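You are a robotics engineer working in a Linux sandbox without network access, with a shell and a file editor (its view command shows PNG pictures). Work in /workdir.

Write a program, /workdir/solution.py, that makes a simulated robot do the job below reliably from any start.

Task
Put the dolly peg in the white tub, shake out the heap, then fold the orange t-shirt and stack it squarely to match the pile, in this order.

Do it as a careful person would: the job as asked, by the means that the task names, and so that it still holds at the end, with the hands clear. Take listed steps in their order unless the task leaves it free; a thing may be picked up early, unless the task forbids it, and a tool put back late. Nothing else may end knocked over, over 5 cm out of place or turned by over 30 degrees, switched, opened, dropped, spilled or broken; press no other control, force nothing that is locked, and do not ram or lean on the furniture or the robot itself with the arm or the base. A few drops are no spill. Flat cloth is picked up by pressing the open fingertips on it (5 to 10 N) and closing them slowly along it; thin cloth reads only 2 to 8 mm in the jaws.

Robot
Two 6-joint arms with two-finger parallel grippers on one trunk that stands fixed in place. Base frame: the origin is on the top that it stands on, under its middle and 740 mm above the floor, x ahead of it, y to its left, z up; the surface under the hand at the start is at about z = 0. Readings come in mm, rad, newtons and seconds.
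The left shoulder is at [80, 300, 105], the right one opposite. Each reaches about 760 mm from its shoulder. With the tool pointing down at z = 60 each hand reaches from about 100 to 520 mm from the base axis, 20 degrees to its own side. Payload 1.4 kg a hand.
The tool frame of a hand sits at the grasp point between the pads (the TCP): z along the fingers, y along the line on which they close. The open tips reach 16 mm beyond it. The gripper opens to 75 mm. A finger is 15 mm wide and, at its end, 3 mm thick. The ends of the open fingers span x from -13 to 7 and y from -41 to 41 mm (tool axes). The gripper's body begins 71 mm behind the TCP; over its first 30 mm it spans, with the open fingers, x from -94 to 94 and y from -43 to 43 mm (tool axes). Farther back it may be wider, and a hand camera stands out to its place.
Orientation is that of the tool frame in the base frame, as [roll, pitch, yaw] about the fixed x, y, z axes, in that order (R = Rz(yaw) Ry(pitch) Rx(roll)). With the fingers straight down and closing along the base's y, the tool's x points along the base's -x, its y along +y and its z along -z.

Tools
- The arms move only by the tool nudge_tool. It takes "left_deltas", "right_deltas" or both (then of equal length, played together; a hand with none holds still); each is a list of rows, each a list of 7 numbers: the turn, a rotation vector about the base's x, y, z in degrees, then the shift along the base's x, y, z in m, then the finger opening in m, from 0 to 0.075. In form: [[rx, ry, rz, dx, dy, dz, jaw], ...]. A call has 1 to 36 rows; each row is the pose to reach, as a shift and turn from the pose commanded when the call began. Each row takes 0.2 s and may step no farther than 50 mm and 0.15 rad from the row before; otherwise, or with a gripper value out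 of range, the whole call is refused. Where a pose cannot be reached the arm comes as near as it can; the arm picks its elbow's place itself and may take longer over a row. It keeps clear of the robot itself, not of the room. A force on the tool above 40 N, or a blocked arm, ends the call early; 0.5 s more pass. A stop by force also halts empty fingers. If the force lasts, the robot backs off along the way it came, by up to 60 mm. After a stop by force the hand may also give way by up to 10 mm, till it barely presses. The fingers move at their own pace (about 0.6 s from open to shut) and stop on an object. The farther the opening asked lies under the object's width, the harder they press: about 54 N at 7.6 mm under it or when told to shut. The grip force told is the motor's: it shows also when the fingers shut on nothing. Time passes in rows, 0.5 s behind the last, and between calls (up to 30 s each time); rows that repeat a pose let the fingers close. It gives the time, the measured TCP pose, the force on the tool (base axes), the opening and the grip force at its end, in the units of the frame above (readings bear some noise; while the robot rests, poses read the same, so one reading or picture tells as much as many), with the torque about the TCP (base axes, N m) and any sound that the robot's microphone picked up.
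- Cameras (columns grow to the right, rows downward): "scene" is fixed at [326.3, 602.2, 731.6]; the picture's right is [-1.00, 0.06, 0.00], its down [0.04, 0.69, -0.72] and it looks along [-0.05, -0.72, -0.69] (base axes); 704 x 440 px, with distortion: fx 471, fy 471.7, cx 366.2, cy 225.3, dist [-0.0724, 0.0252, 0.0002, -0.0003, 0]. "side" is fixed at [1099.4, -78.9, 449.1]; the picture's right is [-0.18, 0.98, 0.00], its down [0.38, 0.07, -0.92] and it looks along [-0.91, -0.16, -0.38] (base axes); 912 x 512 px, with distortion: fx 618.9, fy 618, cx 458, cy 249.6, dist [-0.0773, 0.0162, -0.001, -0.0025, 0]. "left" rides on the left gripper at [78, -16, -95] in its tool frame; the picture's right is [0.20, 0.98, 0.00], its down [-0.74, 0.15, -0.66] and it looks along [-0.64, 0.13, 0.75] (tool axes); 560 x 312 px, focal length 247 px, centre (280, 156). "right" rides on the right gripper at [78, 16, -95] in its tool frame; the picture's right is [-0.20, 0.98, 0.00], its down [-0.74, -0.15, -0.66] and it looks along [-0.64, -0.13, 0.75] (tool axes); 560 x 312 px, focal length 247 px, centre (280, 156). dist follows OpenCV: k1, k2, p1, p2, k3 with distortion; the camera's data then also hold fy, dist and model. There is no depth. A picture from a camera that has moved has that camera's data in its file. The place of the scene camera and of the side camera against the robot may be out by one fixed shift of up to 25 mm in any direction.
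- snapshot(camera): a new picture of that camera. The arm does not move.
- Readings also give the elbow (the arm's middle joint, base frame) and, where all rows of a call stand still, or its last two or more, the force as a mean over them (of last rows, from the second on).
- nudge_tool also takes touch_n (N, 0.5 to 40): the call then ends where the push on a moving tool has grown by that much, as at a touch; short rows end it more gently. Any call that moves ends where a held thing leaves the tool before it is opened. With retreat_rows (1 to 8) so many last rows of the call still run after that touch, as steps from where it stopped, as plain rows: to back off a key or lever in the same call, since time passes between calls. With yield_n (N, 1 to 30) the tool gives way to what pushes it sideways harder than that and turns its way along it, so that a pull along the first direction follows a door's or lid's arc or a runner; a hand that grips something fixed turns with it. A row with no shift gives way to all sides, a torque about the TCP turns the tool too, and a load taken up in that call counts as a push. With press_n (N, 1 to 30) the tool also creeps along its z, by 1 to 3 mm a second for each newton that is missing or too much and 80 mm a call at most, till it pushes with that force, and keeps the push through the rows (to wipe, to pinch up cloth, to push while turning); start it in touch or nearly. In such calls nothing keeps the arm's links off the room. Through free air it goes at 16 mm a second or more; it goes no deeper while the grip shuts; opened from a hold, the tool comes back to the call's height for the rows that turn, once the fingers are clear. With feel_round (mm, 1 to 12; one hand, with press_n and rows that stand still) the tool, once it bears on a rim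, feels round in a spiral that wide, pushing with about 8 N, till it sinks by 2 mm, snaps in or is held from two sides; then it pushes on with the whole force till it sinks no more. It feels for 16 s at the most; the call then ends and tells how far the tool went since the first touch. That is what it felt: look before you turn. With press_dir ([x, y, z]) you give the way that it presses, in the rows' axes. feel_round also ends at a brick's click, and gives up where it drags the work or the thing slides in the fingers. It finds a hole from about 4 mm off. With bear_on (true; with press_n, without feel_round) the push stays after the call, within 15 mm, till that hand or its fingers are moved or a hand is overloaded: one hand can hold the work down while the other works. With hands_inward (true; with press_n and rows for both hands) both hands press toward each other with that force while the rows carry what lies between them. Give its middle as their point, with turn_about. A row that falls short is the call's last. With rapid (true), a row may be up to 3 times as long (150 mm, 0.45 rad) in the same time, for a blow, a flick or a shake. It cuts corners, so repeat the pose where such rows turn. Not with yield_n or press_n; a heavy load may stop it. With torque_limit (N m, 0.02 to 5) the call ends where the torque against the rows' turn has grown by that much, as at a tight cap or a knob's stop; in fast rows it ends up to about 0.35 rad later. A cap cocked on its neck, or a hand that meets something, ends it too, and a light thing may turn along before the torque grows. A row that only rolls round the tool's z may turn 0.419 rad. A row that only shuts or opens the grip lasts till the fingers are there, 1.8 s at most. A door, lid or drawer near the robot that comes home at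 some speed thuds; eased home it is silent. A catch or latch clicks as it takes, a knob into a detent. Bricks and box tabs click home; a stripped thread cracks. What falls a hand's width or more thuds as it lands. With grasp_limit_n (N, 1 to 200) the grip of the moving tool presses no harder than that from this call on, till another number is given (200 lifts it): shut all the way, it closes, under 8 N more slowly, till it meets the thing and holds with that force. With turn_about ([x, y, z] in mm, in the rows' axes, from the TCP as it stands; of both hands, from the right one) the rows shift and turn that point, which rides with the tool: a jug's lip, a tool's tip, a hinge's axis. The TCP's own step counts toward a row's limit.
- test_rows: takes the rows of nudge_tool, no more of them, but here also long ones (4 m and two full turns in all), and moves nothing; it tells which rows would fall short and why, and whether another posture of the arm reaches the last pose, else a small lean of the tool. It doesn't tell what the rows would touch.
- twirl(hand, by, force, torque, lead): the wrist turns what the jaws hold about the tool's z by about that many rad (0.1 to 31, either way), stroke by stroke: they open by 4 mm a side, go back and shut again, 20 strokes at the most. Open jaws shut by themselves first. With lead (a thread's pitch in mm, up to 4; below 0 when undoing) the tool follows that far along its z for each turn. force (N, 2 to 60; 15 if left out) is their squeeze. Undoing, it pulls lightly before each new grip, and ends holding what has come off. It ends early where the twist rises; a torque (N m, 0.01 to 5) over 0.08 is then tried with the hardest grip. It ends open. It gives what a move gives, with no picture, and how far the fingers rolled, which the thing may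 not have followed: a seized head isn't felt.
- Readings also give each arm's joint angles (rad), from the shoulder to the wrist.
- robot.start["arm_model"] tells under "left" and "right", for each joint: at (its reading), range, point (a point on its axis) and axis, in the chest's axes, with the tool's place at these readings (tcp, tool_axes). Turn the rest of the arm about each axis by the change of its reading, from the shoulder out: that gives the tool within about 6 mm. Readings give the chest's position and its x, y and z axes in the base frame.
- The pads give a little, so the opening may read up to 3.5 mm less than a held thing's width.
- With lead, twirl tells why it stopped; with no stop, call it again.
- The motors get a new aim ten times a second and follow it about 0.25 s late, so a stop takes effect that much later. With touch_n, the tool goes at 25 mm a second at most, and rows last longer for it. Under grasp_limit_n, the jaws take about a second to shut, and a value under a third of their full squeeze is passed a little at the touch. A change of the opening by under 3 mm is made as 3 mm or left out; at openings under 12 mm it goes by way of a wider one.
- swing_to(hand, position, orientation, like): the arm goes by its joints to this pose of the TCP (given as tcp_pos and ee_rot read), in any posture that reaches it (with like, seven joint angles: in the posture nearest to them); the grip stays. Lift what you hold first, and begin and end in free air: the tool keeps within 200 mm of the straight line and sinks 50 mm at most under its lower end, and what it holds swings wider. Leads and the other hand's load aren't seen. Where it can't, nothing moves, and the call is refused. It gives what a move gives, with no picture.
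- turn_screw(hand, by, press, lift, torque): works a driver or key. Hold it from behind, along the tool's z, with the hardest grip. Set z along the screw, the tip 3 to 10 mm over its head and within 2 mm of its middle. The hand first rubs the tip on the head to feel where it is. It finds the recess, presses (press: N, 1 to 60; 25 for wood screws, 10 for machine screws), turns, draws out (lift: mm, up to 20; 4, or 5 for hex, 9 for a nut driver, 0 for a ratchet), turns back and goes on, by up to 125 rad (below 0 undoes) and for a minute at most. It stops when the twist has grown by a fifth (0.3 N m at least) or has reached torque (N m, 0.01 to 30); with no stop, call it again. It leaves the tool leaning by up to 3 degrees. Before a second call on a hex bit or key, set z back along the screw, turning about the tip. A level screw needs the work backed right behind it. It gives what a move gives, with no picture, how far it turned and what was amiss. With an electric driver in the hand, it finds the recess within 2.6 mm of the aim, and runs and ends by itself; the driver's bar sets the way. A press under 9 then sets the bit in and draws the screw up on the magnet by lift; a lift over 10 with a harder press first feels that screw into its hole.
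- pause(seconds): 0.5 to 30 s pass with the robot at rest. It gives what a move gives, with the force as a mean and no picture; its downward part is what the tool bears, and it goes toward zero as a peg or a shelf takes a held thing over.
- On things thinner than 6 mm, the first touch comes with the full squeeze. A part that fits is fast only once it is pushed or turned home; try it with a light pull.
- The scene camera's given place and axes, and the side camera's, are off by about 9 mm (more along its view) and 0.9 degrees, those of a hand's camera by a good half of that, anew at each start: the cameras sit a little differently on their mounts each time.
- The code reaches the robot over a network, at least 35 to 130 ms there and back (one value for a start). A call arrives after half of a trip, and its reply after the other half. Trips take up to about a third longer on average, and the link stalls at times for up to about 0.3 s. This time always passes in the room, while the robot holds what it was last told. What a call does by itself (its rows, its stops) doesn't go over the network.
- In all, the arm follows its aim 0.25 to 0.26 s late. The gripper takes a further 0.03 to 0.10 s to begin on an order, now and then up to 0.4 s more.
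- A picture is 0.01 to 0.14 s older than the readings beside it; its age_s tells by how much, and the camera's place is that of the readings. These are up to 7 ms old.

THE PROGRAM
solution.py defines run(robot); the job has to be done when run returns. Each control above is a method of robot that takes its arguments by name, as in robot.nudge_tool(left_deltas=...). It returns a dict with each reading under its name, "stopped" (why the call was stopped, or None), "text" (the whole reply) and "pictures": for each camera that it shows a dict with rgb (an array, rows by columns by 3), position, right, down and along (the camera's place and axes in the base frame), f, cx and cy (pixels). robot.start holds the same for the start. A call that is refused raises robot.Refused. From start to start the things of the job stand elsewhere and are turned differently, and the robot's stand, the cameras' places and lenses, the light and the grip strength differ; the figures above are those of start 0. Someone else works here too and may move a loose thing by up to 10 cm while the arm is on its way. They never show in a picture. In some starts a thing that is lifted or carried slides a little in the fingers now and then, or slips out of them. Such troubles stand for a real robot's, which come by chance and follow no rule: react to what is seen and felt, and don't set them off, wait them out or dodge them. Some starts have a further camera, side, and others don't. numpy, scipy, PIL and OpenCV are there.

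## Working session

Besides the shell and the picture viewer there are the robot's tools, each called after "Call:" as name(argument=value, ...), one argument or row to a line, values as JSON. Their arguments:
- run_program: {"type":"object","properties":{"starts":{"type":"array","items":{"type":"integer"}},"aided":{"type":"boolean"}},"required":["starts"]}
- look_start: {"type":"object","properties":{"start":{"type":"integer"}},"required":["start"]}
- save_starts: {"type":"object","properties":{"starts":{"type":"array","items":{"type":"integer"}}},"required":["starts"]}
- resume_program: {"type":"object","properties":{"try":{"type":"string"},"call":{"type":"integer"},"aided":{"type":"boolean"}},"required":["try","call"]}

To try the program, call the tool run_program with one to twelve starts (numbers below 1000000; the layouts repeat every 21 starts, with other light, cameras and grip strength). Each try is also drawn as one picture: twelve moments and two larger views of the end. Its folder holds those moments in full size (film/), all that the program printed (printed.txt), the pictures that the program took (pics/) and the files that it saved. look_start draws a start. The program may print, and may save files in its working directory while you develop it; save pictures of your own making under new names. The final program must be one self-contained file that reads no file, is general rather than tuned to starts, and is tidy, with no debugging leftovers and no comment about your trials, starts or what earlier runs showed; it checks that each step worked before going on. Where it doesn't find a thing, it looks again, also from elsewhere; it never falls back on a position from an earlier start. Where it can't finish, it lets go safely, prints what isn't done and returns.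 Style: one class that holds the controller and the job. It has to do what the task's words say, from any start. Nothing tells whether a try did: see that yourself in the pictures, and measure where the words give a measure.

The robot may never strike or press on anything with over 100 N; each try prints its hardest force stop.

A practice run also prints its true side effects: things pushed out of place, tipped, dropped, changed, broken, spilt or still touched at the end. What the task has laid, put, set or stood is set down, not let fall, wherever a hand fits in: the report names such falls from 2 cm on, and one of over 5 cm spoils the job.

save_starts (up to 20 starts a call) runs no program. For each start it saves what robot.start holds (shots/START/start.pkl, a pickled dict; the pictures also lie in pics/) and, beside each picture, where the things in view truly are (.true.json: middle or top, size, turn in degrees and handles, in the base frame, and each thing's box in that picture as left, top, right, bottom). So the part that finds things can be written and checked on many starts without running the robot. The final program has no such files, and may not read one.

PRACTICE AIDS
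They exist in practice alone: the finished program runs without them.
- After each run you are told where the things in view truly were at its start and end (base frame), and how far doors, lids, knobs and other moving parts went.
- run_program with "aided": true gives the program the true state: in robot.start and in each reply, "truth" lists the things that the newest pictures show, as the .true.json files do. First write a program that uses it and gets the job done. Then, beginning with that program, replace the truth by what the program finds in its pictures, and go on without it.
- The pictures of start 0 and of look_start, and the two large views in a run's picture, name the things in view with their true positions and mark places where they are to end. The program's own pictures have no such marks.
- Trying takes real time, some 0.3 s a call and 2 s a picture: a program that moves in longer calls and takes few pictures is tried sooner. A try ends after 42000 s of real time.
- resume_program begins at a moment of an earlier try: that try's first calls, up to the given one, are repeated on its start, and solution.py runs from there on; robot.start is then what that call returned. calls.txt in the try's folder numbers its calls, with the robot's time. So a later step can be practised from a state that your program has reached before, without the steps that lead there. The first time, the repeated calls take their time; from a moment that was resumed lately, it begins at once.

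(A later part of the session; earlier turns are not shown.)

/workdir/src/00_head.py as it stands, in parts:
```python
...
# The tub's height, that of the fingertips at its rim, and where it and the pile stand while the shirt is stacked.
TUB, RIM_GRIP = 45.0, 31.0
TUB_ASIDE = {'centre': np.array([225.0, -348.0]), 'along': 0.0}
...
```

```bash
cd /workdir && sed -i 's/^TUB, RIM_GRIP = 45.0, 31.0/TUB, RIM_GRIP = 45.0, 30.0/' src/00_head.py && cat src/*.py > solution.py && python3 -c "
import ast,sys; ast.parse(open('solution.py').read()); import solution; print('ok')" && awk 'length>128' solution.py && cp solution.py backup/solution_066.py && diff backup/solution_062.py solution.py; rm -rf __pycache__; df -h /workdir | tail -1
```

```text
ok
75,76c75,76
< # The tub's height, and where it and the pile stand while the shirt is stacked.
< TUB = 45.0
---
> # The tub's height, that of the fingertips at its rim, and where it and the pile stand while the shirt is stacked.
> TUB, RIM_GRIP = 45.0, 30.0
621a622,625
>     @staticmethod
>     def border(box):
>         return cv2.boxPoints((box['centre'], (box['length'], box['width']), np.degrees(box['along'])))
> 
659,660c663,665
<                 self.blocks['tub'] = {**tub, 'height': TUB}
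<                 return tub
---
>                 tub['along'] = (tub['along'] + PI / 4) % PI - PI / 4
>                 self.blocks['tub'] = {**tub, 'height': TUB, 'filled': self.shows_peg(views, tub)}
>                 return self.blocks['tub']
662a668,673
>     def shows_peg(self, views, tub):
>         """Whether the peg lies in the tub with its whole length; in bright light only its ends may have their colour."""
>         wood = np.uint8(self.inside(self.border(tub), 8) & (self.chart(views, ['wood'], 13.0) > 0.5))
>         cells = self.cells(cv2.morphologyEx(wood, cv2.MORPH_OPEN, np.ones((3, 3))))
>         return len(cells) > 100 and self.box(np.float32(cells))['length'] > 90
> 
720,721c731
<                 self.homes['tub'] = tub
<                 return
---
>                 break
735c745,749
<         raise RuntimeError('the peg did not get into the tub')
---
>             if tub['filled']:
>                 break
>         else:
>             raise RuntimeError('the peg did not get into the tub')
>         self.homes['tub'] = tub
739,741c753,754
<         end = (tub['along'] + PI / 4) % PI - PI / 4
<         return self.posture('right', np.append(tub['centre'] + reach * self.unit(end), height), self.tool(end + PI / 2, 0.3),
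<                             ahead=TIP)
---
>         point = np.append(tub['centre'] + reach * self.unit(tub['along']), height)
>         return self.posture('right', point, self.tool(tub['along'] + PI / 2, 0.3), ahead=TIP)
744,745c757,759
<         """Lifts the tub by its rim and sets it down at the pose of a goal."""
<         for _ in range(4):
---
>         """Lifts the tub by its rim and sets it down at the pose of a goal; grips higher where the peg gets into the jaws."""
>         grip = RIM_GRIP
>         for _ in range(6):
749c763
<             reach = tub['length'] / 2 - 6
---
>             reach = tub['length'] / 2 - 4
754,759c768,777
<                 self.move({'right': self.at_rim(tub, reach, 27)}, step=16, hold=1)
<                 self.send({'right': [self.command['right']] * 3}, {'right': [0.0] * 3}, grasp_limit_n=18)
<                 if self.width('right') > 0.4:
<                     way = (tub, 62), (goal, 62), (goal, 42)
<                     self.move({'right': [self.at_rim(pose, reach, z) for pose, z in way]}, step=24)
<                     self.move({'right': self.at_rim(goal, reach, 24)}, step=8, hold=1)
---
>                 self.move({'right': self.at_rim(tub, reach, grip)}, step=16, hold=1)
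>                 self.send({'right': [self.command['right']] * 3}, {'right': [0.0] * 3}, grasp_limit_n=24)
>                 if self.width('right') > 7:
>                     grip += 3
>                 elif self.width('right') > 0.4:
>                     poses = [{key: tub[key] + part * (goal[key] - tub[key]) for key in ('centre', 'along')}
>                              for part in np.linspace(0, 1, 4)]
>                     way = [self.at_rim(pose, reach, grip + 30) for pose in poses]
>                     self.move({'right': way + [self.at_rim(goal, reach, grip + 15)]}, step=24)
>                     self.move({'right': self.at_rim(goal, reach, grip - 3)}, step=8, hold=1)
760a779,780
>                 else:
>                     grip = RIM_GRIP - 4
763c783,785
<             self.send({'right': [self.command['right']] * 2}, {'right': [30.0] * 2}, grasp_limit_n=200)
---
>             finally:
>                 self.blocks['tub'] = tub
>             self.send({'right': [self.command['right']] * 2}, {'right': [36.0] * 2}, grasp_limit_n=200)
765d786
<             self.blocks['tub'] = {**tub, 'height': TUB}
1400c1421
<         top = cv2.boxPoints((pile['centre'], (pile['length'], pile['width']), np.degrees(pile['along'])))
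---
>         top = self.inside(self.border(pile), 6)
1403c1424
<             covered = self.inside(top, 6) & (self.chart(self.look_down(pile['centre']), ['orange'], PILE + 8) > 0.5)
---
>             covered = top & (self.chart(self.look_down(pile['centre']), ['orange'], PILE + 8) > 0.5)
1446a1468,1469
>         if 'tub' in self.homes and not self.blocks['tub']['filled']:
>             undone.append('put the peg in the tub: it is no longer seen to lie in it')
/dev/vda        252G   40G   42G  49% /
```

Call:
run_program(
  starts=[133,134,135,136,137,138,139,140,141,153,164,166],
)

```text
start 133: the program ran to its end; ended at 536 s after 357 calls; force stops 0; side effects: none; picture: runs/066_start133/film.png
truly, at the start (base frame, mm): dolly peg middle [435.0, -298.0, 9.0], turned -18.0 degrees; dolly tub top [536.0, -287.0, 4.0], turned 0.0 degrees; orange t-shirt middle [254.0, -203.0, 32.0], its own corners (two of the hem, then the upper outer ends) [[250.0, -124.0, 1.0], [259.0, -196.0, 1.0], [156.0, -252.0, 1.0], [331.0, -148.0, 1.0]], the middle of its top edge [232.0, -287.0, 5.0], 21% lying open; white tub middle [536.0, -287.0, 23.0], turned 0.0 degrees; folded blue t-shirt middle [745.0, -189.0, 31.0], turned 17.0 degrees; folded white t-shirt middle [749.0, -187.0, 10.0], turned 14.0 degrees
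truly, at the end (base frame, mm): dolly peg middle [537.0, -284.0, 13.0], turned 180.0 degrees; dolly tub top [538.0, -275.0, 4.0], turned -1.0 degrees; orange t-shirt middle [743.0, -182.0, 55.0], its own corners (two of the hem, then the upper outer ends) [[679.0, -84.0, 43.0], [721.0, -99.0, 43.0], [728.0, -205.0, 43.0], [728.0, -124.0, 53.0]], the middle of its top edge [723.0, -73.0, 49.0], 28% lying open

start 134: the program ran to its end; ended at 527 s after 361 calls; force stops 0; side effects: none; picture: runs/066_start134/film.png
truly, at the start (base frame, mm): dolly peg middle [446.0, -225.0, 9.0], turned 15.0 degrees; dolly tub top [552.0, -299.0, 4.0], turned -3.0 degrees; orange t-shirt middle [254.0, -203.0, 32.0], its own corners (two of the hem, then the upper outer ends) [[250.0, -124.0, 1.0], [259.0, -196.0, 1.0], [156.0, -252.0, 1.0], [331.0, -148.0, 1.0]], the middle of its top edge [232.0, -287.0, 5.0], 21% lying open; white tub middle [552.0, -299.0, 23.0], turned -3.0 degrees; folded blue t-shirt middle [770.0, -216.0, 31.0], turned 27.0 degrees; folded white t-shirt middle [781.0, -214.0, 10.0], turned 24.0 degrees
truly, at the end (base frame, mm): dolly peg middle [560.0, -285.0, 13.0], turned -2.0 degrees; dolly tub top [557.0, -286.0, 4.0], turned -2.0 degrees; orange t-shirt middle [777.0, -213.0, 56.0], its own corners (two of the hem, then the upper outer ends) [[749.0, -125.0, 43.0], [775.0, -122.0, 49.0], [733.0, -202.0, 43.0], [788.0, -173.0, 61.0]], the middle of its top edge [725.0, -113.0, 46.0], 29% lying open

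start 135: the program ran to its end; ended at 673 s after 428 calls; force stops 0; side effects: none; picture: runs/066_start135/film.png
truly, at the start (base frame, mm): dolly peg middle [439.0, -282.0, 9.0], turned 26.0 degrees; dolly tub top [551.0, -314.0, 4.0], turned -8.0 degrees; orange t-shirt middle [236.0, -197.0, 32.0], its own corners (two of the hem, then the upper outer ends) [[240.0, -276.0, 1.0], [231.0, -204.0, 1.0], [334.0, -148.0, 1.0], [159.0, -252.0, 1.0]], the middle of its top edge [258.0, -113.0, 5.0], 21% lying open; white tub middle [551.0, -314.0, 23.0], turned -8.0 degrees; folded blue t-shirt middle [774.0, -156.0, 31.0], turned -19.0 degrees; folded white t-shirt middle [779.0, -161.0, 10.0], turned -22.0 degrees
truly, at the end (base frame, mm): dolly peg middle [555.0, -304.0, 13.0], turned -11.0 degrees; dolly tub top [551.0, -305.0, 4.0], turned -8.0 degrees; orange t-shirt middle [773.0, -185.0, 56.0], its own corners (two of the hem, then the upper outer ends) [[786.0, -90.0, 44.0], [812.0, -117.0, 43.0], [740.0, -186.0, 44.0], [810.0, -134.0, 45.0]], the middle of its top edge [810.0, -78.0, 46.0], 29% lying open

start 136: the program ran to its end; ended at 544 s after 359 calls; force stops 0; side effects: none; picture: runs/066_start136/film.png
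truly, at the start (base frame, mm): dolly peg middle [438.0, -308.0, 9.0], turned 5.0 degrees; dolly tub top [544.0, -263.0, 4.0], turned 9.0 degrees; orange t-shirt middle [254.0, -203.0, 32.0], its own corners (two of the hem, then the upper outer ends) [[250.0, -124.0, 1.0], [259.0, -196.0, 1.0], [156.0, -252.0, 1.0], [331.0, -148.0, 1.0]], the middle of its top edge [232.0, -287.0, 5.0], 21% lying open; white tub middle [544.0, -263.0, 23.0], turned 9.0 degrees; folded blue t-shirt middle [730.0, -194.0, 31.0], turned 8.0 degrees; folded white t-shirt middle [733.0, -192.0, 10.0], turned 5.0 degrees
truly, at the end (base frame, mm): dolly peg middle [548.0, -250.0, 13.0], turned 9.0 degrees; dolly tub top [547.0, -254.0, 4.0], turned 8.0 degrees; orange t-shirt middle [718.0, -185.0, 57.0], its own corners (two of the hem, then the upper outer ends) [[689.0, -90.0, 44.0], [768.0, -114.0, 52.0], [682.0, -196.0, 46.0], [720.0, -134.0, 50.0]], the middle of its top edge [716.0, -73.0, 45.0], 28% lying open

start 137: the program ran to its end; ended at 654 s after 430 calls; force stops 0; side effects: none; picture: runs/066_start137/film.png
truly, at the start (base frame, mm): dolly peg middle [450.0, -237.0, 9.0], turned 7.0 degrees; dolly tub top [557.0, -298.0, 4.0], turned 8.0 degrees; orange t-shirt middle [236.0, -197.0, 32.0], its own corners (two of the hem, then the upper outer ends) [[240.0, -276.0, 1.0], [231.0, -204.0, 1.0], [334.0, -148.0, 1.0], [159.0, -252.0, 1.0]], the middle of its top edge [258.0, -113.0, 5.0], 21% lying open; white tub middle [557.0, -298.0, 23.0], turned 8.0 degrees; folded blue t-shirt middle [777.0, -220.0, 31.0], turned 28.0 degrees; folded white t-shirt middle [788.0, -218.0, 10.0], turned 25.0 degrees
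truly, at the end (base frame, mm): dolly peg middle [559.0, -291.0, 13.0], turned 8.0 degrees; dolly tub top [556.0, -291.0, 4.0], turned 8.0 degrees; orange t-shirt middle [788.0, -225.0, 57.0], its own corners (two of the hem, then the upper outer ends) [[742.0, -151.0, 45.0], [775.0, -141.0, 44.0], [765.0, -229.0, 44.0], [776.0, -170.0, 61.0]], the middle of its top edge [732.0, -131.0, 43.0], 28% lying open

start 138: the program ran to its end; ended at 622 s after 417 calls; force stops 0; side effects: none; picture: runs/066_start138/film.png
truly, at the start (base frame, mm): dolly peg middle [434.0, -232.0, 9.0], turned -15.0 degrees; dolly tub top [554.0, -295.0, 4.0], turned -9.0 degrees; orange t-shirt middle [236.0, -197.0, 32.0], its own corners (two of the hem, then the upper outer ends) [[240.0, -276.0, 1.0], [231.0, -204.0, 1.0], [334.0, -148.0, 1.0], [159.0, -252.0, 1.0]], the middle of its top edge [258.0, -113.0, 5.0], 21% lying open; white tub middle [554.0, -295.0, 23.0], turned -9.0 degrees; folded blue t-shirt middle [762.0, -174.0, 31.0], turned 11.0 degrees; folded white t-shirt middle [764.0, -172.0, 10.0], turned 9.0 degrees
truly, at the end (base frame, mm): dolly peg middle [565.0, -288.0, 13.0], turned 169.0 degrees; dolly tub top [562.0, -286.0, 4.0], turned -9.0 degrees; orange t-shirt middle [768.0, -172.0, 54.0], its own corners (two of the hem, then the upper outer ends) [[722.0, -79.0, 43.0], [770.0, -75.0, 47.0], [731.0, -151.0, 44.0], [802.0, -131.0, 53.0]], the middle of its top edge [742.0, -67.0, 44.0], 28% lying open

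start 139: the program ran to its end; ended at 875 s after 598 calls; force stops 0; side effects: none; picture: runs/066_start139/film.png
truly, at the start (base frame, mm): dolly peg middle [452.0, -244.0, 9.0], turned 11.0 degrees; dolly tub top [550.0, -255.0, 4.0], turned 4.0 degrees; orange t-shirt middle [254.0, -203.0, 32.0], its own corners (two of the hem, then the upper outer ends) [[250.0, -124.0, 1.0], [259.0, -196.0, 1.0], [156.0, -252.0, 1.0], [331.0, -148.0, 1.0]], the middle of its top edge [232.0, -287.0, 5.0], 21% lying open; white tub middle [550.0, -255.0, 23.0], turned 4.0 degrees; folded blue t-shirt middle [734.0, -267.0, 31.0], turned 7.0 degrees; folded white t-shirt middle [738.0, -265.0, 10.0], turned 4.0 degrees
truly, at the end (base frame, mm): dolly peg middle [554.0, -247.0, 13.0], turned 1.0 degrees; dolly tub top [550.0, -241.0, 4.0], turned 4.0 degrees; orange t-shirt middle [726.0, -256.0, 53.0], its own corners (two of the hem, then the upper outer ends) [[678.0, -160.0, 43.0], [741.0, -169.0, 43.0], [697.0, -263.0, 43.0], [711.0, -195.0, 43.0]], the middle of its top edge [717.0, -135.0, 41.0], 30% lying open

start 140: the program ran to its end; ended at 521 s after 362 calls; force stops 0; side effects: none; picture: runs/066_start140/film.png
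truly, at the start (base frame, mm): dolly peg middle [434.0, -286.0, 9.0], turned -8.0 degrees; dolly tub top [550.0, -284.0, 4.0], turned -8.0 degrees; orange t-shirt middle [254.0, -203.0, 32.0], its own corners (two of the hem, then the upper outer ends) [[250.0, -124.0, 1.0], [259.0, -196.0, 1.0], [156.0, -252.0, 1.0], [331.0, -148.0, 1.0]], the middle of its top edge [232.0, -287.0, 5.0], 21% lying open; white tub middle [550.0, -284.0, 23.0], turned -8.0 degrees; folded blue t-shirt middle [776.0, -214.0, 31.0], turned 8.0 degrees; folded white t-shirt middle [780.0, -212.0, 10.0], turned 5.0 degrees
truly, at the end (base frame, mm): dolly peg middle [555.0, -270.0, 13.0], turned -10.0 degrees; dolly tub top [550.0, -273.0, 4.0], turned -8.0 degrees; orange t-shirt middle [778.0, -243.0, 55.0], its own corners (two of the hem, then the upper outer ends) [[757.0, -131.0, 43.0], [804.0, -149.0, 43.0], [744.0, -241.0, 42.0], [797.0, -213.0, 53.0]], the middle of its top edge [783.0, -137.0, 52.0], 27% lying open

start 141: the program ran to its end; ended at 622 s after 414 calls; force stops 0; side effects: none; picture: runs/066_start141/film.png
truly, at the start (base frame, mm): dolly peg middle [436.0, -306.0, 9.0], turned -25.0 degrees; dolly tub top [548.0, -285.0, 4.0], turned 10.0 degrees; orange t-shirt middle [236.0, -197.0, 32.0], its own corners (two of the hem, then the upper outer ends) [[240.0, -276.0, 1.0], [231.0, -204.0, 1.0], [334.0, -148.0, 1.0], [159.0, -252.0, 1.0]], the middle of its top edge [258.0, -113.0, 5.0], 21% lying open; white tub middle [548.0, -285.0, 23.0], turned 10.0 degrees; folded blue t-shirt middle [770.0, -155.0, 31.0], turned -17.0 degrees; folded white t-shirt middle [778.0, -159.0, 10.0], turned -19.0 degrees
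truly, at the end (base frame, mm): dolly peg middle [556.0, -282.0, 13.0], turned -170.0 degrees; dolly tub top [552.0, -274.0, 4.0], turned 11.0 degrees; orange t-shirt middle [771.0, -172.0, 55.0], its own corners (two of the hem, then the upper outer ends) [[723.0, -53.0, 45.0], [803.0, -87.0, 49.0], [731.0, -163.0, 45.0], [799.0, -132.0, 52.0]], the middle of its top edge [791.0, -66.0, 47.0], 28% lying open

start 153: the program ran to its end; ended at 524 s after 358 calls; force stops 0; side effects: none; picture: runs/066_start153/film.png
truly, at the start (base frame, mm): dolly peg middle [446.0, -257.0, 9.0], turned 2.0 degrees; dolly tub top [544.0, -294.0, 4.0], turned 2.0 degrees; orange t-shirt middle [254.0, -203.0, 32.0], its own corners (two of the hem, then the upper outer ends) [[250.0, -124.0, 1.0], [259.0, -196.0, 1.0], [156.0, -252.0, 1.0], [331.0, -148.0, 1.0]], the middle of its top edge [232.0, -287.0, 5.0], 21% lying open; white tub middle [544.0, -294.0, 23.0], turned 2.0 degrees; folded blue t-shirt middle [763.0, -157.0, 31.0], turned 5.0 degrees; folded white t-shirt middle [768.0, -155.0, 10.0], turned 2.0 degrees
truly, at the end (base frame, mm): dolly peg middle [539.0, -279.0, 13.0], turned 91.0 degrees; dolly tub top [544.0, -284.0, 4.0], turned 2.0 degrees; orange t-shirt middle [773.0, -156.0, 54.0], its own corners (two of the hem, then the upper outer ends) [[759.0, -50.0, 43.0], [813.0, -34.0, 47.0], [748.0, -124.0, 42.0], [804.0, -162.0, 54.0]], the middle of its top edge [752.0, -60.0, 57.0], 29% lying open

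start 164: the program ran to its end; ended at 608 s after 409 calls; force stops 0; side effects: none; picture: runs/066_start164/film.png
truly, at the start (base frame, mm): dolly peg middle [458.0, -271.0, 9.0], turned 7.0 degrees; dolly tub top [545.0, -275.0, 4.0], turned 1.0 degrees; orange t-shirt middle [236.0, -197.0, 32.0], its own corners (two of the hem, then the upper outer ends) [[240.0, -276.0, 1.0], [231.0, -204.0, 1.0], [334.0, -148.0, 1.0], [159.0, -252.0, 1.0]], the middle of its top edge [258.0, -113.0, 5.0], 21% lying open; white tub middle [545.0, -275.0, 23.0], turned 1.0 degrees; folded blue t-shirt middle [748.0, -221.0, 31.0], turned 20.0 degrees; folded white t-shirt middle [753.0, -218.0, 10.0], turned 17.0 degrees
truly, at the end (base frame, mm): dolly peg middle [545.0, -265.0, 13.0], turned -1.0 degrees; dolly tub top [542.0, -264.0, 4.0], turned 0.0 degrees; orange t-shirt middle [755.0, -226.0, 56.0], its own corners (two of the hem, then the upper outer ends) [[717.0, -142.0, 46.0], [730.0, -146.0, 50.0], [706.0, -234.0, 47.0], [781.0, -182.0, 55.0]], the middle of its top edge [712.0, -113.0, 43.0], 28% lying open

start 166: the program ran to its end; ended at 536 s after 361 calls; force stops 0; side effects: none; picture: runs/066_start166/film.png
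truly, at the start (base frame, mm): dolly peg middle [450.0, -277.0, 9.0], turned 3.0 degrees; dolly tub top [542.0, -281.0, 4.0], turned -7.0 degrees; orange t-shirt middle [254.0, -203.0, 32.0], its own corners (two of the hem, then the upper outer ends) [[250.0, -124.0, 1.0], [259.0, -196.0, 1.0], [156.0, -252.0, 1.0], [331.0, -148.0, 1.0]], the middle of its top edge [232.0, -287.0, 5.0], 21% lying open; white tub middle [542.0, -281.0, 23.0], turned -7.0 degrees; fretwork board middle [527.0, 228.0, -190.0], turned 180.0 degrees; folded blue t-shirt middle [756.0, -229.0, 31.0], turned -7.0 degrees; folded white t-shirt middle [770.0, -232.0, 10.0], turned -9.0 degrees
truly, at the end (base frame, mm): dolly peg middle [547.0, -273.0, 13.0], turned -10.0 degrees; dolly tub top [542.0, -272.0, 4.0], turned -7.0 degrees; orange t-shirt middle [751.0, -231.0, 56.0], its own corners (two of the hem, then the upper outer ends) [[764.0, -149.0, 43.0], [797.0, -140.0, 44.0], [709.0, -200.0, 43.0], [792.0, -198.0, 51.0]], the middle of its top edge [780.0, -127.0, 46.0], 26% lying open
```

```bash
cd /workdir; for d in runs/066_*; do echo "$d: $(cat $d/printed.txt | tr '\n' ' ' | cut -c1-300)"; done; cat dev/pk2.py; cat dev/ret.py; cat dev/ends.py; cat dev/tubs.py
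```

```text
runs/066_start133: 
runs/066_start134: 
runs/066_start135: 
runs/066_start136: 
runs/066_start137: 
runs/066_start138: 
runs/066_start139: 
runs/066_start140: 
runs/066_start141: 
runs/066_start153: 
runs/066_start164: 
runs/066_start166: 
"""pk2.py RUN [starts]: each packet from above, with the bare pile as last seen (cyan), and its extents"""
import sys; sys.path.insert(0,'/workdir/dev')
from rp import *
S=float(os.environ.get('S',1.3)); ims=[];labs=[]
for r in runs(sys.argv[1],sys.argv[2:]):
    j,out=piles(r); bare=None
    for c,p,vs in out:
        if p['height']==PILE: bare=p; continue
        if bare is None or np.linalg.norm(bare['centre']-PILE_NEAR['centre'])>40 or np.linalg.norm(p['centre']-bare['centre'])>70: continue
        vs=vs+[load(j,f) for k,f in shots(r) if c<k<=c+4 and int(r[:3])>=60]
        im=both(j,vs,bare['centre'],bare['along']-PI/2,62,S); n=im.shape[0]; f=lambda p:(int(n/2+p[0]*S),int(n/2-p[1]*S)); cv2.rectangle(im,f((-94.5,114.5)),f((94.5,-114.5)),(255,255,0),1)
        o=j.outlines(j.chart(vs,['orange'],PILE+PACKET+4),1500)[0]; o=(o-bare['centre'])@np.array([Job.unit(bare['along']-PI/2),Job.unit(bare['along'])]).T
        print(r,c,'min',I(o.min(0)),'max',I(o.max(0)),'size',I(np.ptp(o,axis=0)),'pile',I([bare['width'],bare['length']]))
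        ims.append(im); labs.append(r.split('start')[1]+f':{c}'); bare=None
montage(ims,'/workdir/view/a.png',min(len(ims),int(os.environ.get('C',4))),None,labs)
"""ret.py RUN start: top-down views of the pile during its return"""
import sys; sys.path.insert(0,'/workdir/dev')
from rp import *
ims=[];labs=[]; S=float(os.environ.get('S',1.1)); N=int(os.environ.get('N',99))
for r in runs(sys.argv[1],sys.argv[2:]):
    j,out=piles(r); k=max(i for i,(c,p,v) in enumerate(out) if p['height']==PILE and np.linalg.norm(p['centre']-PILE_NEAR['centre'])<60)
    for c,p,vs in out[k:][-N:]:
        ims.append(both(j,vs,p['centre'],p['along']-PI/2,50,S,340)); labs.append(r.split('start')[1]+f":{c} {I(p['centre'])} {np.degrees(p['along'])-90:.0f}")
montage(ims,'/workdir/view/a.png',min(len(ims),int(os.environ.get('C',4))),None,labs)
"""ends.py RUN [starts]: crops of the last film frame round the orange shirt"""
import sys; sys.path.insert(0,'/workdir/dev')
from rp import *
ims=[];labs=[]; H=int(os.environ.get('H',300))
for r in runs(sys.argv[1],sys.argv[2:]):
    d='/workdir/runs/'+r; im=cv2.imread(sorted(glob.glob(d+'/film/*.png'))[-1]); p=json.load(open(d+'/pics/000_scene.json')); k=im.shape[1]/cv2.imread(d+'/pics/000_scene.png').shape[1]
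    j,out=piles(r); c=[q for _,q,_ in out if q['centre'][0]>650][-1]['centre']
    e=np.append(c,45)-p['position']; z=e@p['along']; c=(k*float(p['cx']+p['f']*(e@p['right'])/z),k*float(p['cy']+p['f']*(e@p['down'])/z)); w=int(k*190*p['f']/z)
    ims.append(cv2.resize(cv2.getRectSubPix(im,(2*w,int(1.6*w)),c),(int(H*1.25),H),interpolation=cv2.INTER_CUBIC)); labs.append(r.split('start')[1])
montage(ims,'/workdir/view/a.png',min(len(ims),int(os.environ.get('C',4))),None,labs)
"""tubs.py RUN..: sightings of the tub after the peg is in, with the peg's place in the tub's axes"""
import sys; sys.path.insert(0,'/workdir/dev')
from rp import *
from multiprocessing import Pool
def one(r):
    j=job(r); S=shots(r); out=[]
    calls={int(l.split()[0]):float(l.split()[1]) for l in open(f'/workdir/runs/{r}/calls.txt')}
    for i in range(16,len(S)-1):
        (c0,f0),(c1,f1)=S[i],S[i+1]
        if not(f0.endswith('right.png') and f1.endswith('right.png') and c1-c0==2): continue
        nxt=S[i+2][0] if i+2<len(S) else c1+1
        if not (c1>110 and (6<=nxt-c1<=12 or i+2==len(S))): continue
        vs=[load(j,f0),load(j,f1)]; t=j.find_tub(vs); p=j.find_peg(vs)
        if not t or np.linalg.norm(j.eye(vs[0])[0][:2]-t['centre'])>(300 if t['centre'][0]>400 else 150): continue
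        e=(t['along']+PI/4)%PI-PI/4; A=np.array([j.unit(e),j.unit(e+PI/2)])
        out.append(f"[{c1}]{I(t['centre'])} peg "+(f"{I(A@(p['centre']-t['centre']))}{np.degrees(j.wrap(2*(p['along']-e))/2):.0f}" if p else '-'))
    return r+' '+' | '.join(out)
if __name__=='__main__':
    for l in Pool(6).map(one,[r for run in sys.argv[1:] for r in runs(run,[])]): print(l)
```

```bash
cd /workdir && S=1.05 C=4 timeout 560 python3 dev/pk2.py 066 2>&1 | tail -40
```

```text
066_start133 263 min (-96,-115) max (93,116) size (189,231) pile (186,221)
066_start134 262 min (-94,-111) max (100,110) size (194,221) pile (187,224)
066_start135 318 min (-104,-128) max (94,103) size (198,231) pile (185,221)
066_start136 266 min (-103,-105) max (90,118) size (193,223) pile (189,223)
066_start137 313 min (-92,-119) max (95,106) size (187,225) pile (186,223)
066_start138 323 min (-86,-115) max (101,110) size (187,226) pile (185,224)
066_start139 498 min (-104,-108) max (96,123) size (200,231) pile (188,221)
066_start140 263 min (-99,-116) max (90,107) size (189,223) pile (186,220)
066_start141 319 min (-98,-119) max (92,98) size (190,218) pile (185,221)
066_start153 264 min (-86,-111) max (105,108) size (190,218) pile (186,218)
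066_start164 310 min (-89,-118) max (90,112) size (179,229) pile (186,224)
066_start166 265 min (-98,-114) max (93,103) size (191,217) pile (185,221)
```

View /workdir/view/a.png

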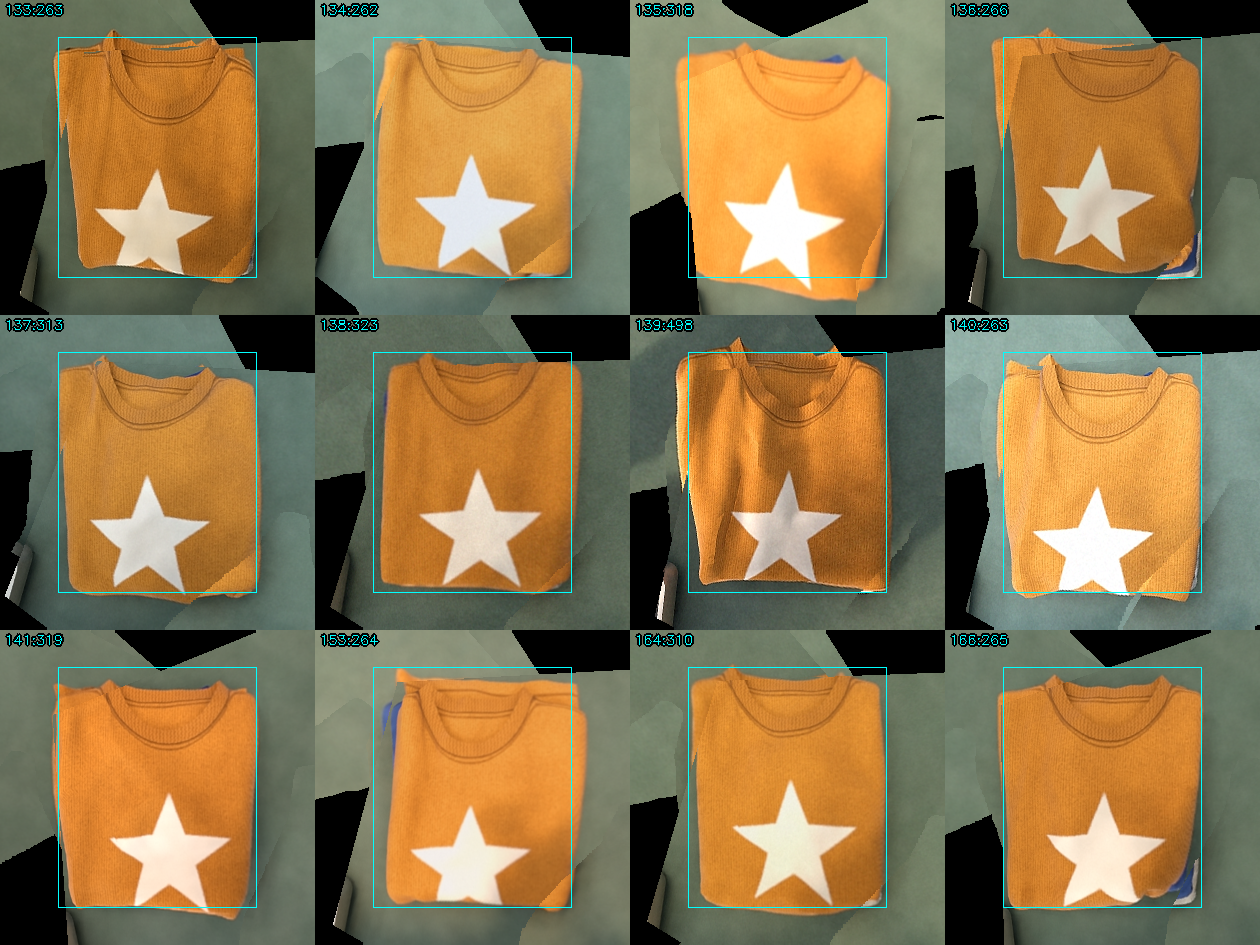

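```bash
cd /workdir && N=1 S=0.9 timeout 560 python3 dev/ret.py 066 2>&1 | tail; cp view/a.png view/b.png; timeout 300 python3 dev/ends.py 066; cp view/a.png view/c.png
```

```text
(no output)
```

```bash
cd /workdir && timeout 560 python3 dev/tubs.py 066; for d in runs/066_*; do echo "$d: $(grep -c -i -E 'stopped|left the tool' $d/calls.txt)"; done; grep -i -E "stopped|left the tool|thud" runs/066_*/calls.txt | cut -c1-220 | head -30; head -5 runs/066_start153/calls.txt | cut -c1-200
```

```text
066_start133 [189](530,-279) peg (2,4)-2 | [356](533,-267) peg (-9,5)0
066_start134 [188](565,-294) peg (4,-1)-1 | [360](571,-280) peg (1,0)-1
066_start135 [244](554,-313) peg (1,-2)-0 | [415](312,-338) peg (2,-3)-2 | [427](554,-305) peg (1,-2)-3
066_start136 [192](549,-265) peg (4,2)1 | [358](551,-258) peg (6,2)1
066_start137 [239](548,-302) peg (0,-1)1 | [429](547,-294) peg (-1,-1)-1
066_start138 [249](553,-295) peg (-3,-2)-0 | [416](561,-284) peg (-4,-2)-2
066_start139 [424](549,-271) peg (1,-2)-1 | [597](553,-249) peg (-5,3)-5
066_start140 [189](545,-287) peg (4,-2)-0 | [361](546,-275) peg (4,-4)-1
066_start141 [245](548,-287) peg (-8,-1)-0 | [413](552,-276) peg (-9,-1)0
066_start153 [190](552,-289) peg (5,6)-1 | [357](553,-278) peg (4,6)1
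066_start164 [236](535,-276) peg (1,-2)0 | [408](533,-263) peg (-1,-1)0
066_start166 [191](544,-278) peg (0,-4)-1 | [360](545,-268) peg (0,-4)-4
runs/066_start133: 0
runs/066_start134: 0
runs/066_start135: 0
runs/066_start136: 0
runs/066_start137: 0
runs/066_start138: 0
runs/066_start139: 0
runs/066_start140: 0
runs/066_start141: 0
runs/066_start153: 0
runs/066_start164: 0
runs/066_start166: 0
1 1.5 s nudge_tool
2 3.5 s nudge_tool
3 3.7 s snapshot
4 3.8 s snapshot
5 6.3 s nudge_tool
```

View /workdir/view/b.png

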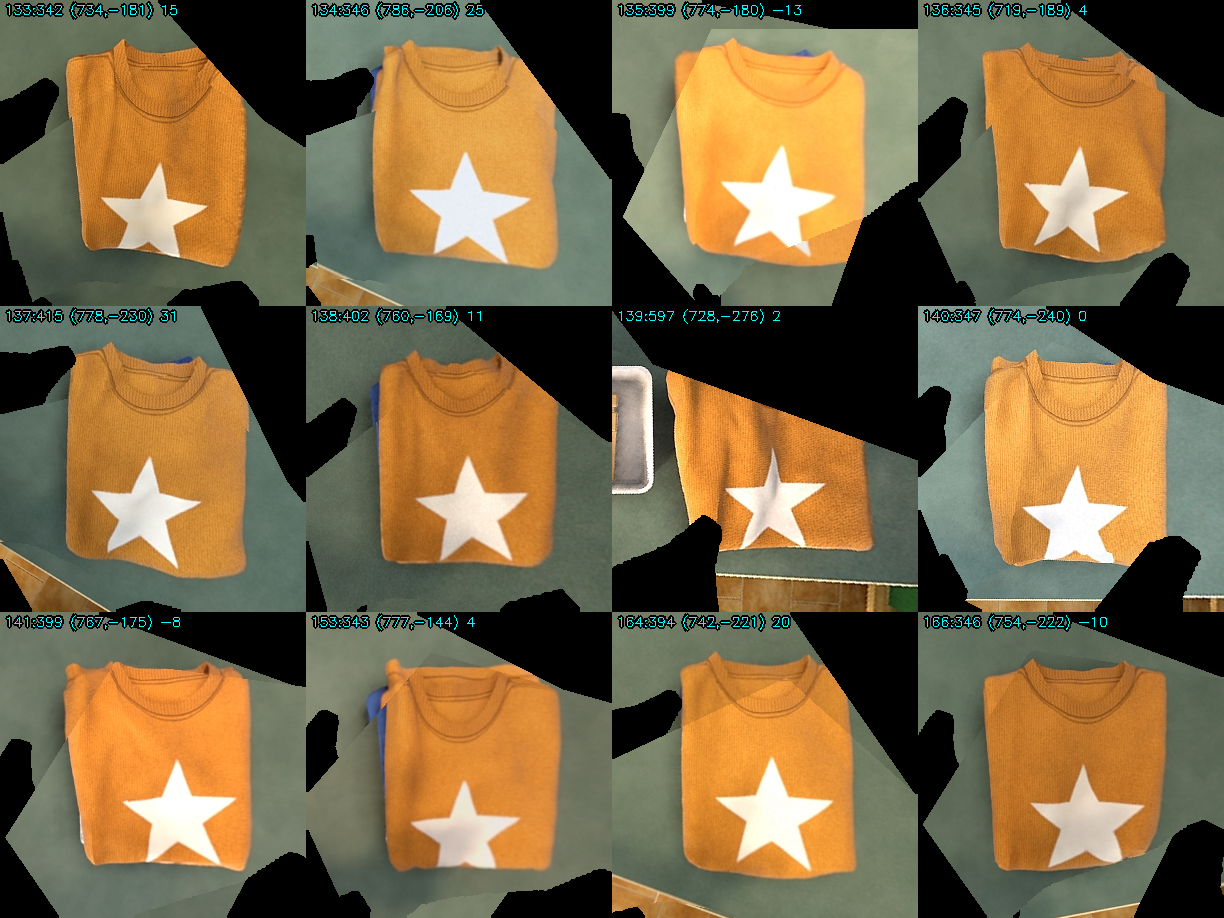

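View /workdir/view/c.png

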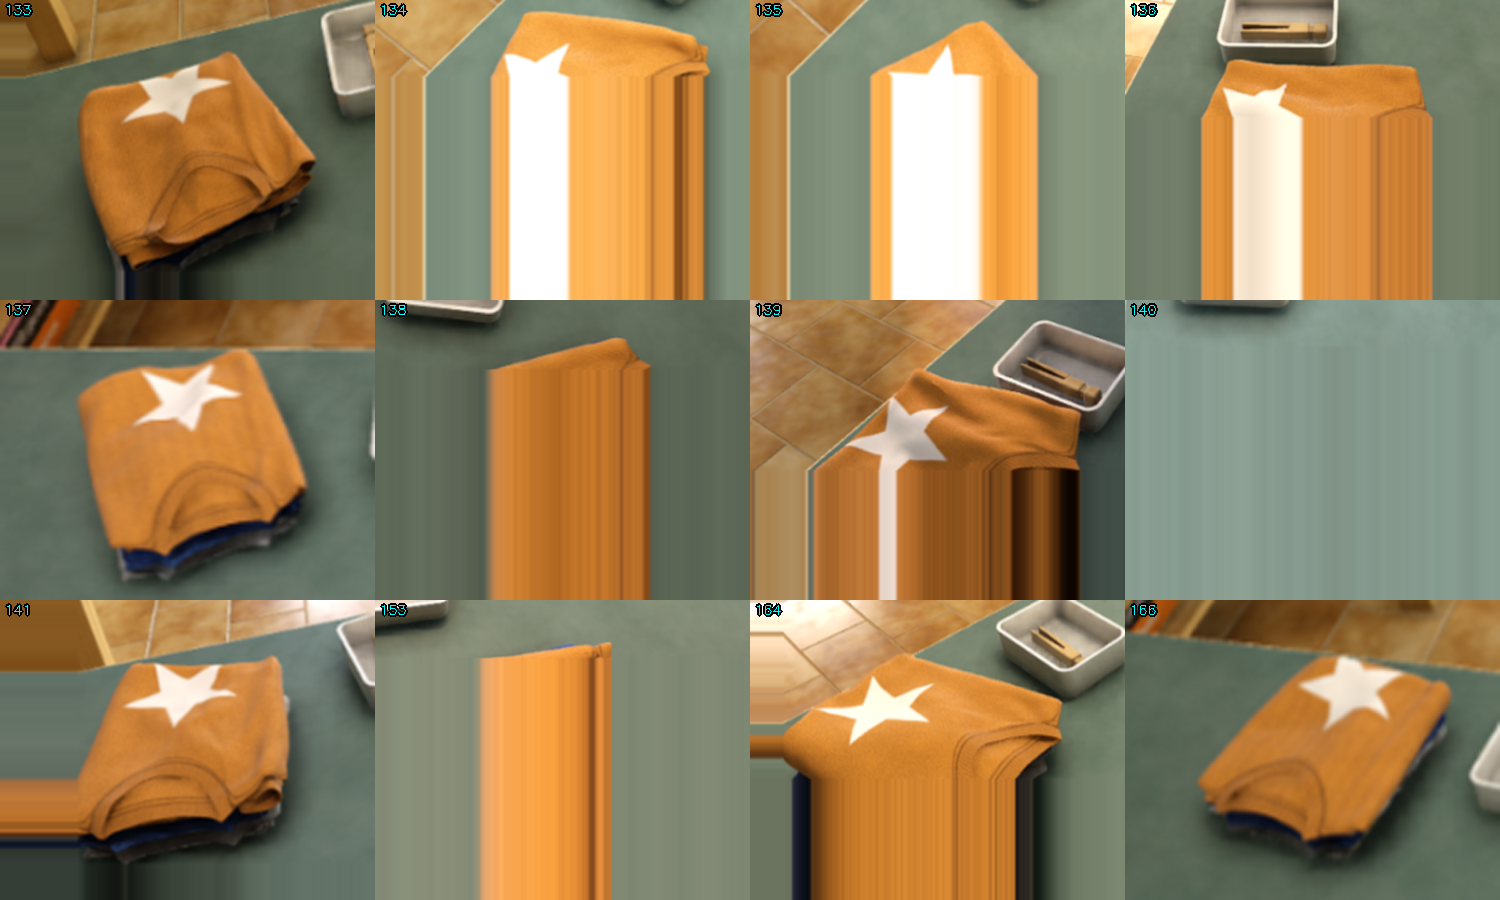

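```bash
cd /workdir && cat dev/seq2.py; timeout 500 python3 dev/seq2.py 066_start139; cp view/a.png view/b.png
```

```text
"""seq2.py RUN_startN ...: the fused surveys of plain runs, with the grasp looks that follow"""
import sys; sys.path.insert(0,'/workdir/dev')
from rp import *
k=float(os.environ.get('S',0.42)); ims=[];labs=[]
def surveys(r):
    j=job(r); S=shots(r); out=[]; i=14
    while i<len(S)-5:
        if ''.join(f.split('_')[-1][0] for c,f in S[i:i+6])=='lrlrlr' and S[i+5][0]-S[i][0]<=8:
            vs=[load(j,f) for c,f in S[i:i+6]]
            for a,b in zip(vs[::2],vs[1::2]): a['arms']=b['arms']=[j.balls('left',a['reading']+j.error['left'][:6]),j.balls('right',b['reading']+j.error['right'][:6])]
            out.append((S[i+5][0],vs,[load(j,f,False) for c,f in S[i+6:i+8] if c-S[i+5][0]<8])); i+=6
        else: i+=1
    return j,out
if __name__=='__main__':
  for a in sys.argv[1:]:
    r,lo,hi=(a.split(':')+['',''])[:3]; j,out=surveys(r)
    for c,vs,nxt in out:
        if not int(lo or 0)<=c<=int(hi or 9999): continue
        pts=[j.forward(v['hand'],v['reading']+j.error[v['hand']][:6])[0][:2] for v in nxt]
        o=j.cloth(vs); b=j.box(o); m=j.measure(vs,o)
        print(r,c,'area',round(cv2.contourArea(o)/1000),I([b['length'],b['width'],np.degrees(b['along'])]),'flat' if m else '','halved' if j.lies_halved(o) else '',*map(I,pts))
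        ims.append(disp(fused(j,vs),(60,720),(-340,400),k,None,pts,[])); labs.append(f"{r.split('start')[1]}:{c}")
  montage(ims,'/workdir/view/a.png',min(len(ims),max(1,1650//ims[0].shape[1])),None,labs)
066_start139 84 area 30 (249,172,43)   (337,-138)
066_start139 134 area 103 (472,316,84)   (487,178) (448,-123)
066_start139 155 area 106 (489,316,84)   (493,171) (450,-121)
066_start139 182 area 131 (484,398,92)   (205,215) (206,-81)
066_start139 209 area 136 (470,429,104)   (171,230) (215,-62)
066_start139 240 area 141 (437,437,79)   (206,184) (192,-115)
066_start139 267 area 131 (429,401,96)   (489,224) (478,-170)
066_start139 298 area 117 (516,337,93)   (504,167) (506,-121)
066_start139 324 area 130 (444,402,90)   (187,193) (195,-111)
066_start139 350 area 141 (456,437,91)   (175,207) (196,-83)
066_start139 371 area 141 (455,437,92)   (179,209) (174,-75)
066_start139 397 area 138 (434,408,179) flat  (362,181) (367,-102)
066_start139 419 area 81 (446,234,0)  halved (593,-316) (464,-251)
066_start139 478 area 81 (446,234,0)  halved (273,138) (276,-43)
```

View /workdir/runs/066_start135/film.png

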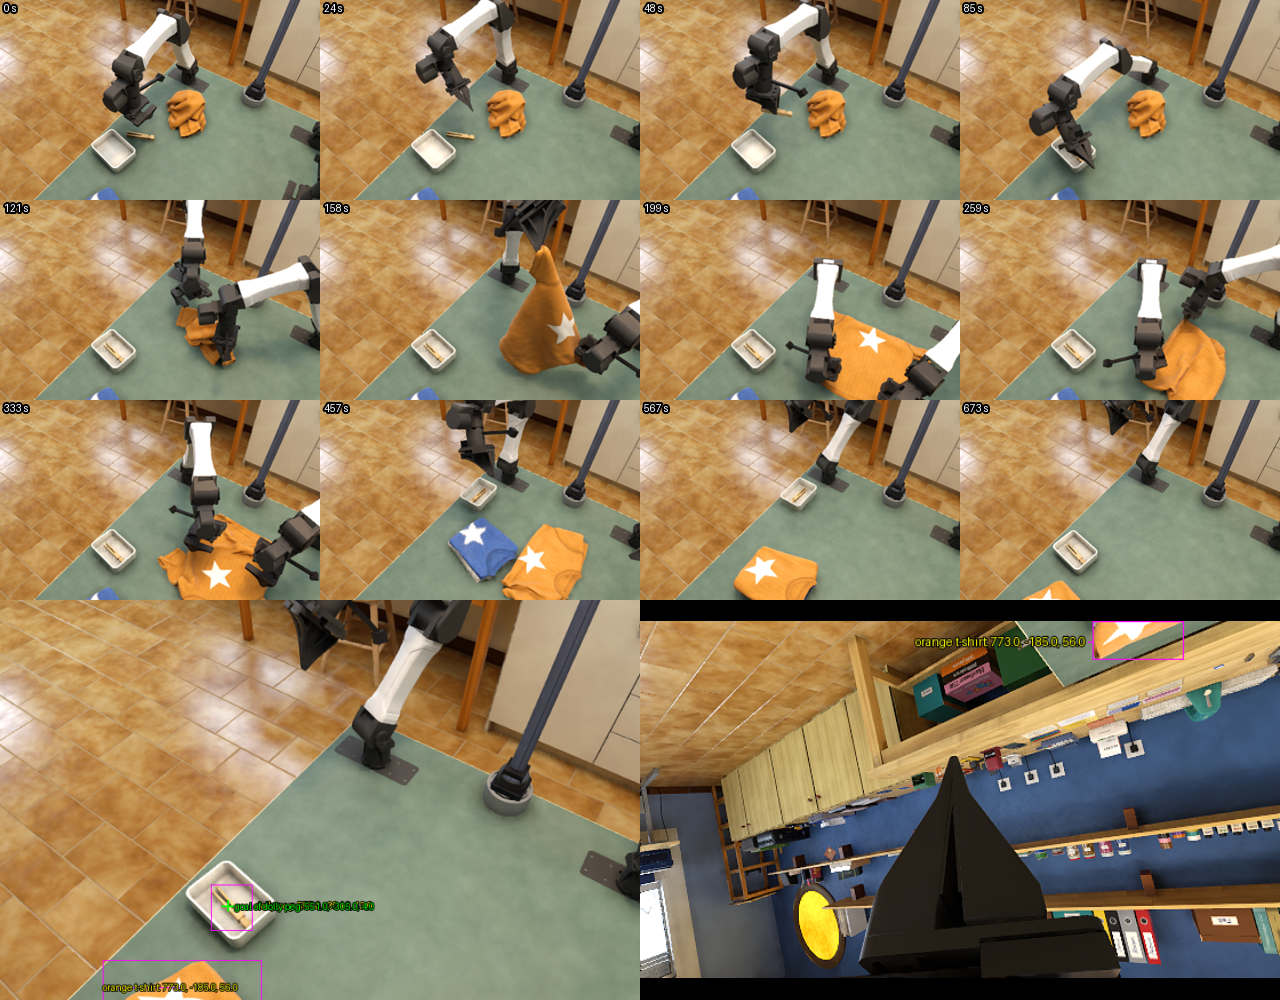

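View /workdir/view/b.png

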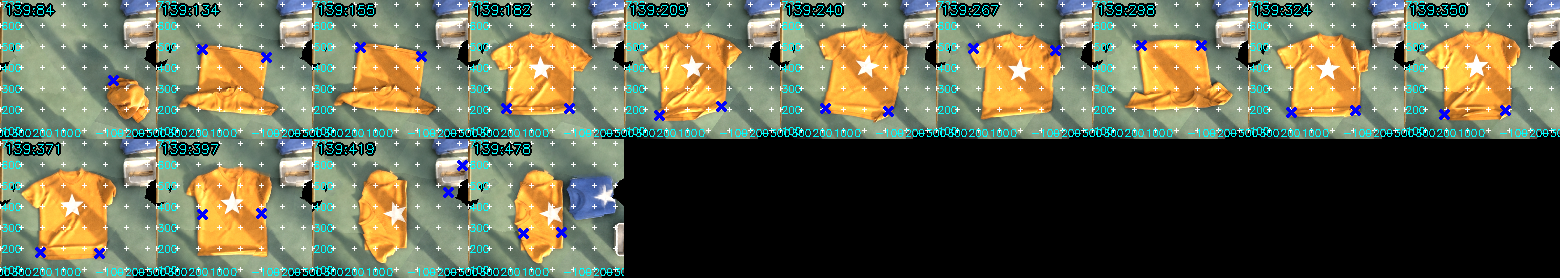

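```bash
cd /workdir && sed -n '398,428p' runs/066_start135/calls.txt | tr '\n' ';'; echo; for s in 133 134 135 136 137 138 139 140 141 153 164 166; do echo -n "$s swing_to: "; grep swing_to runs/066_start$s/calls.txt | cut -d' ' -f1 | tr '\n' ' '; echo; done; cmp solution.py backup/solution_066.py && echo same; grep -n -i -E "open\(|pickle|print\(|truth|start [0-9]|trial|debug" solution.py; wc -l solution.py
```

```text
398 625.7 s nudge_tool;399 625.8 s snapshot;400 628.2 s nudge_tool;401 628.4 s snapshot;402 630.3 s nudge_tool;403 631.2 s nudge_tool;404 632.7 s nudge_tool;405 636.7 s nudge_tool;406 640.0 s nudge_tool;407 641.6 s nudge_tool;408 642.7 s nudge_tool;409 643.5 s swing_to;410 645.6 s nudge_tool;411 645.7 s snapshot;412 647.5 s nudge_tool;413 647.6 s snapshot;414 649.7 s nudge_tool;415 649.8 s snapshot;416 652.4 s nudge_tool;417 653.2 s nudge_tool;418 654.8 s nudge_tool;419 658.2 s nudge_tool;420 662.0 s nudge_tool;421 663.5 s nudge_tool;422 664.7 s nudge_tool;423 666.4 s nudge_tool;424 668.8 s nudge_tool;425 669.0 s snapshot;426 670.8 s nudge_tool;427 671.0 s snapshot;428 673.3 s nudge_tool;
133 swing_to: 
134 swing_to: 
135 swing_to: 182 183 409 
136 swing_to: 
137 swing_to: 
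138 swing_to: 130 212 213 
139 swing_to: 230 231 
140 swing_to: 
141 swing_to: 156 157 
153 swing_to: 
164 swing_to: 
166 swing_to: 
same
1473:            print('Not done:', '; '.join(undone))
1480:            print('Stopped:', error)
1490 solution.py
```

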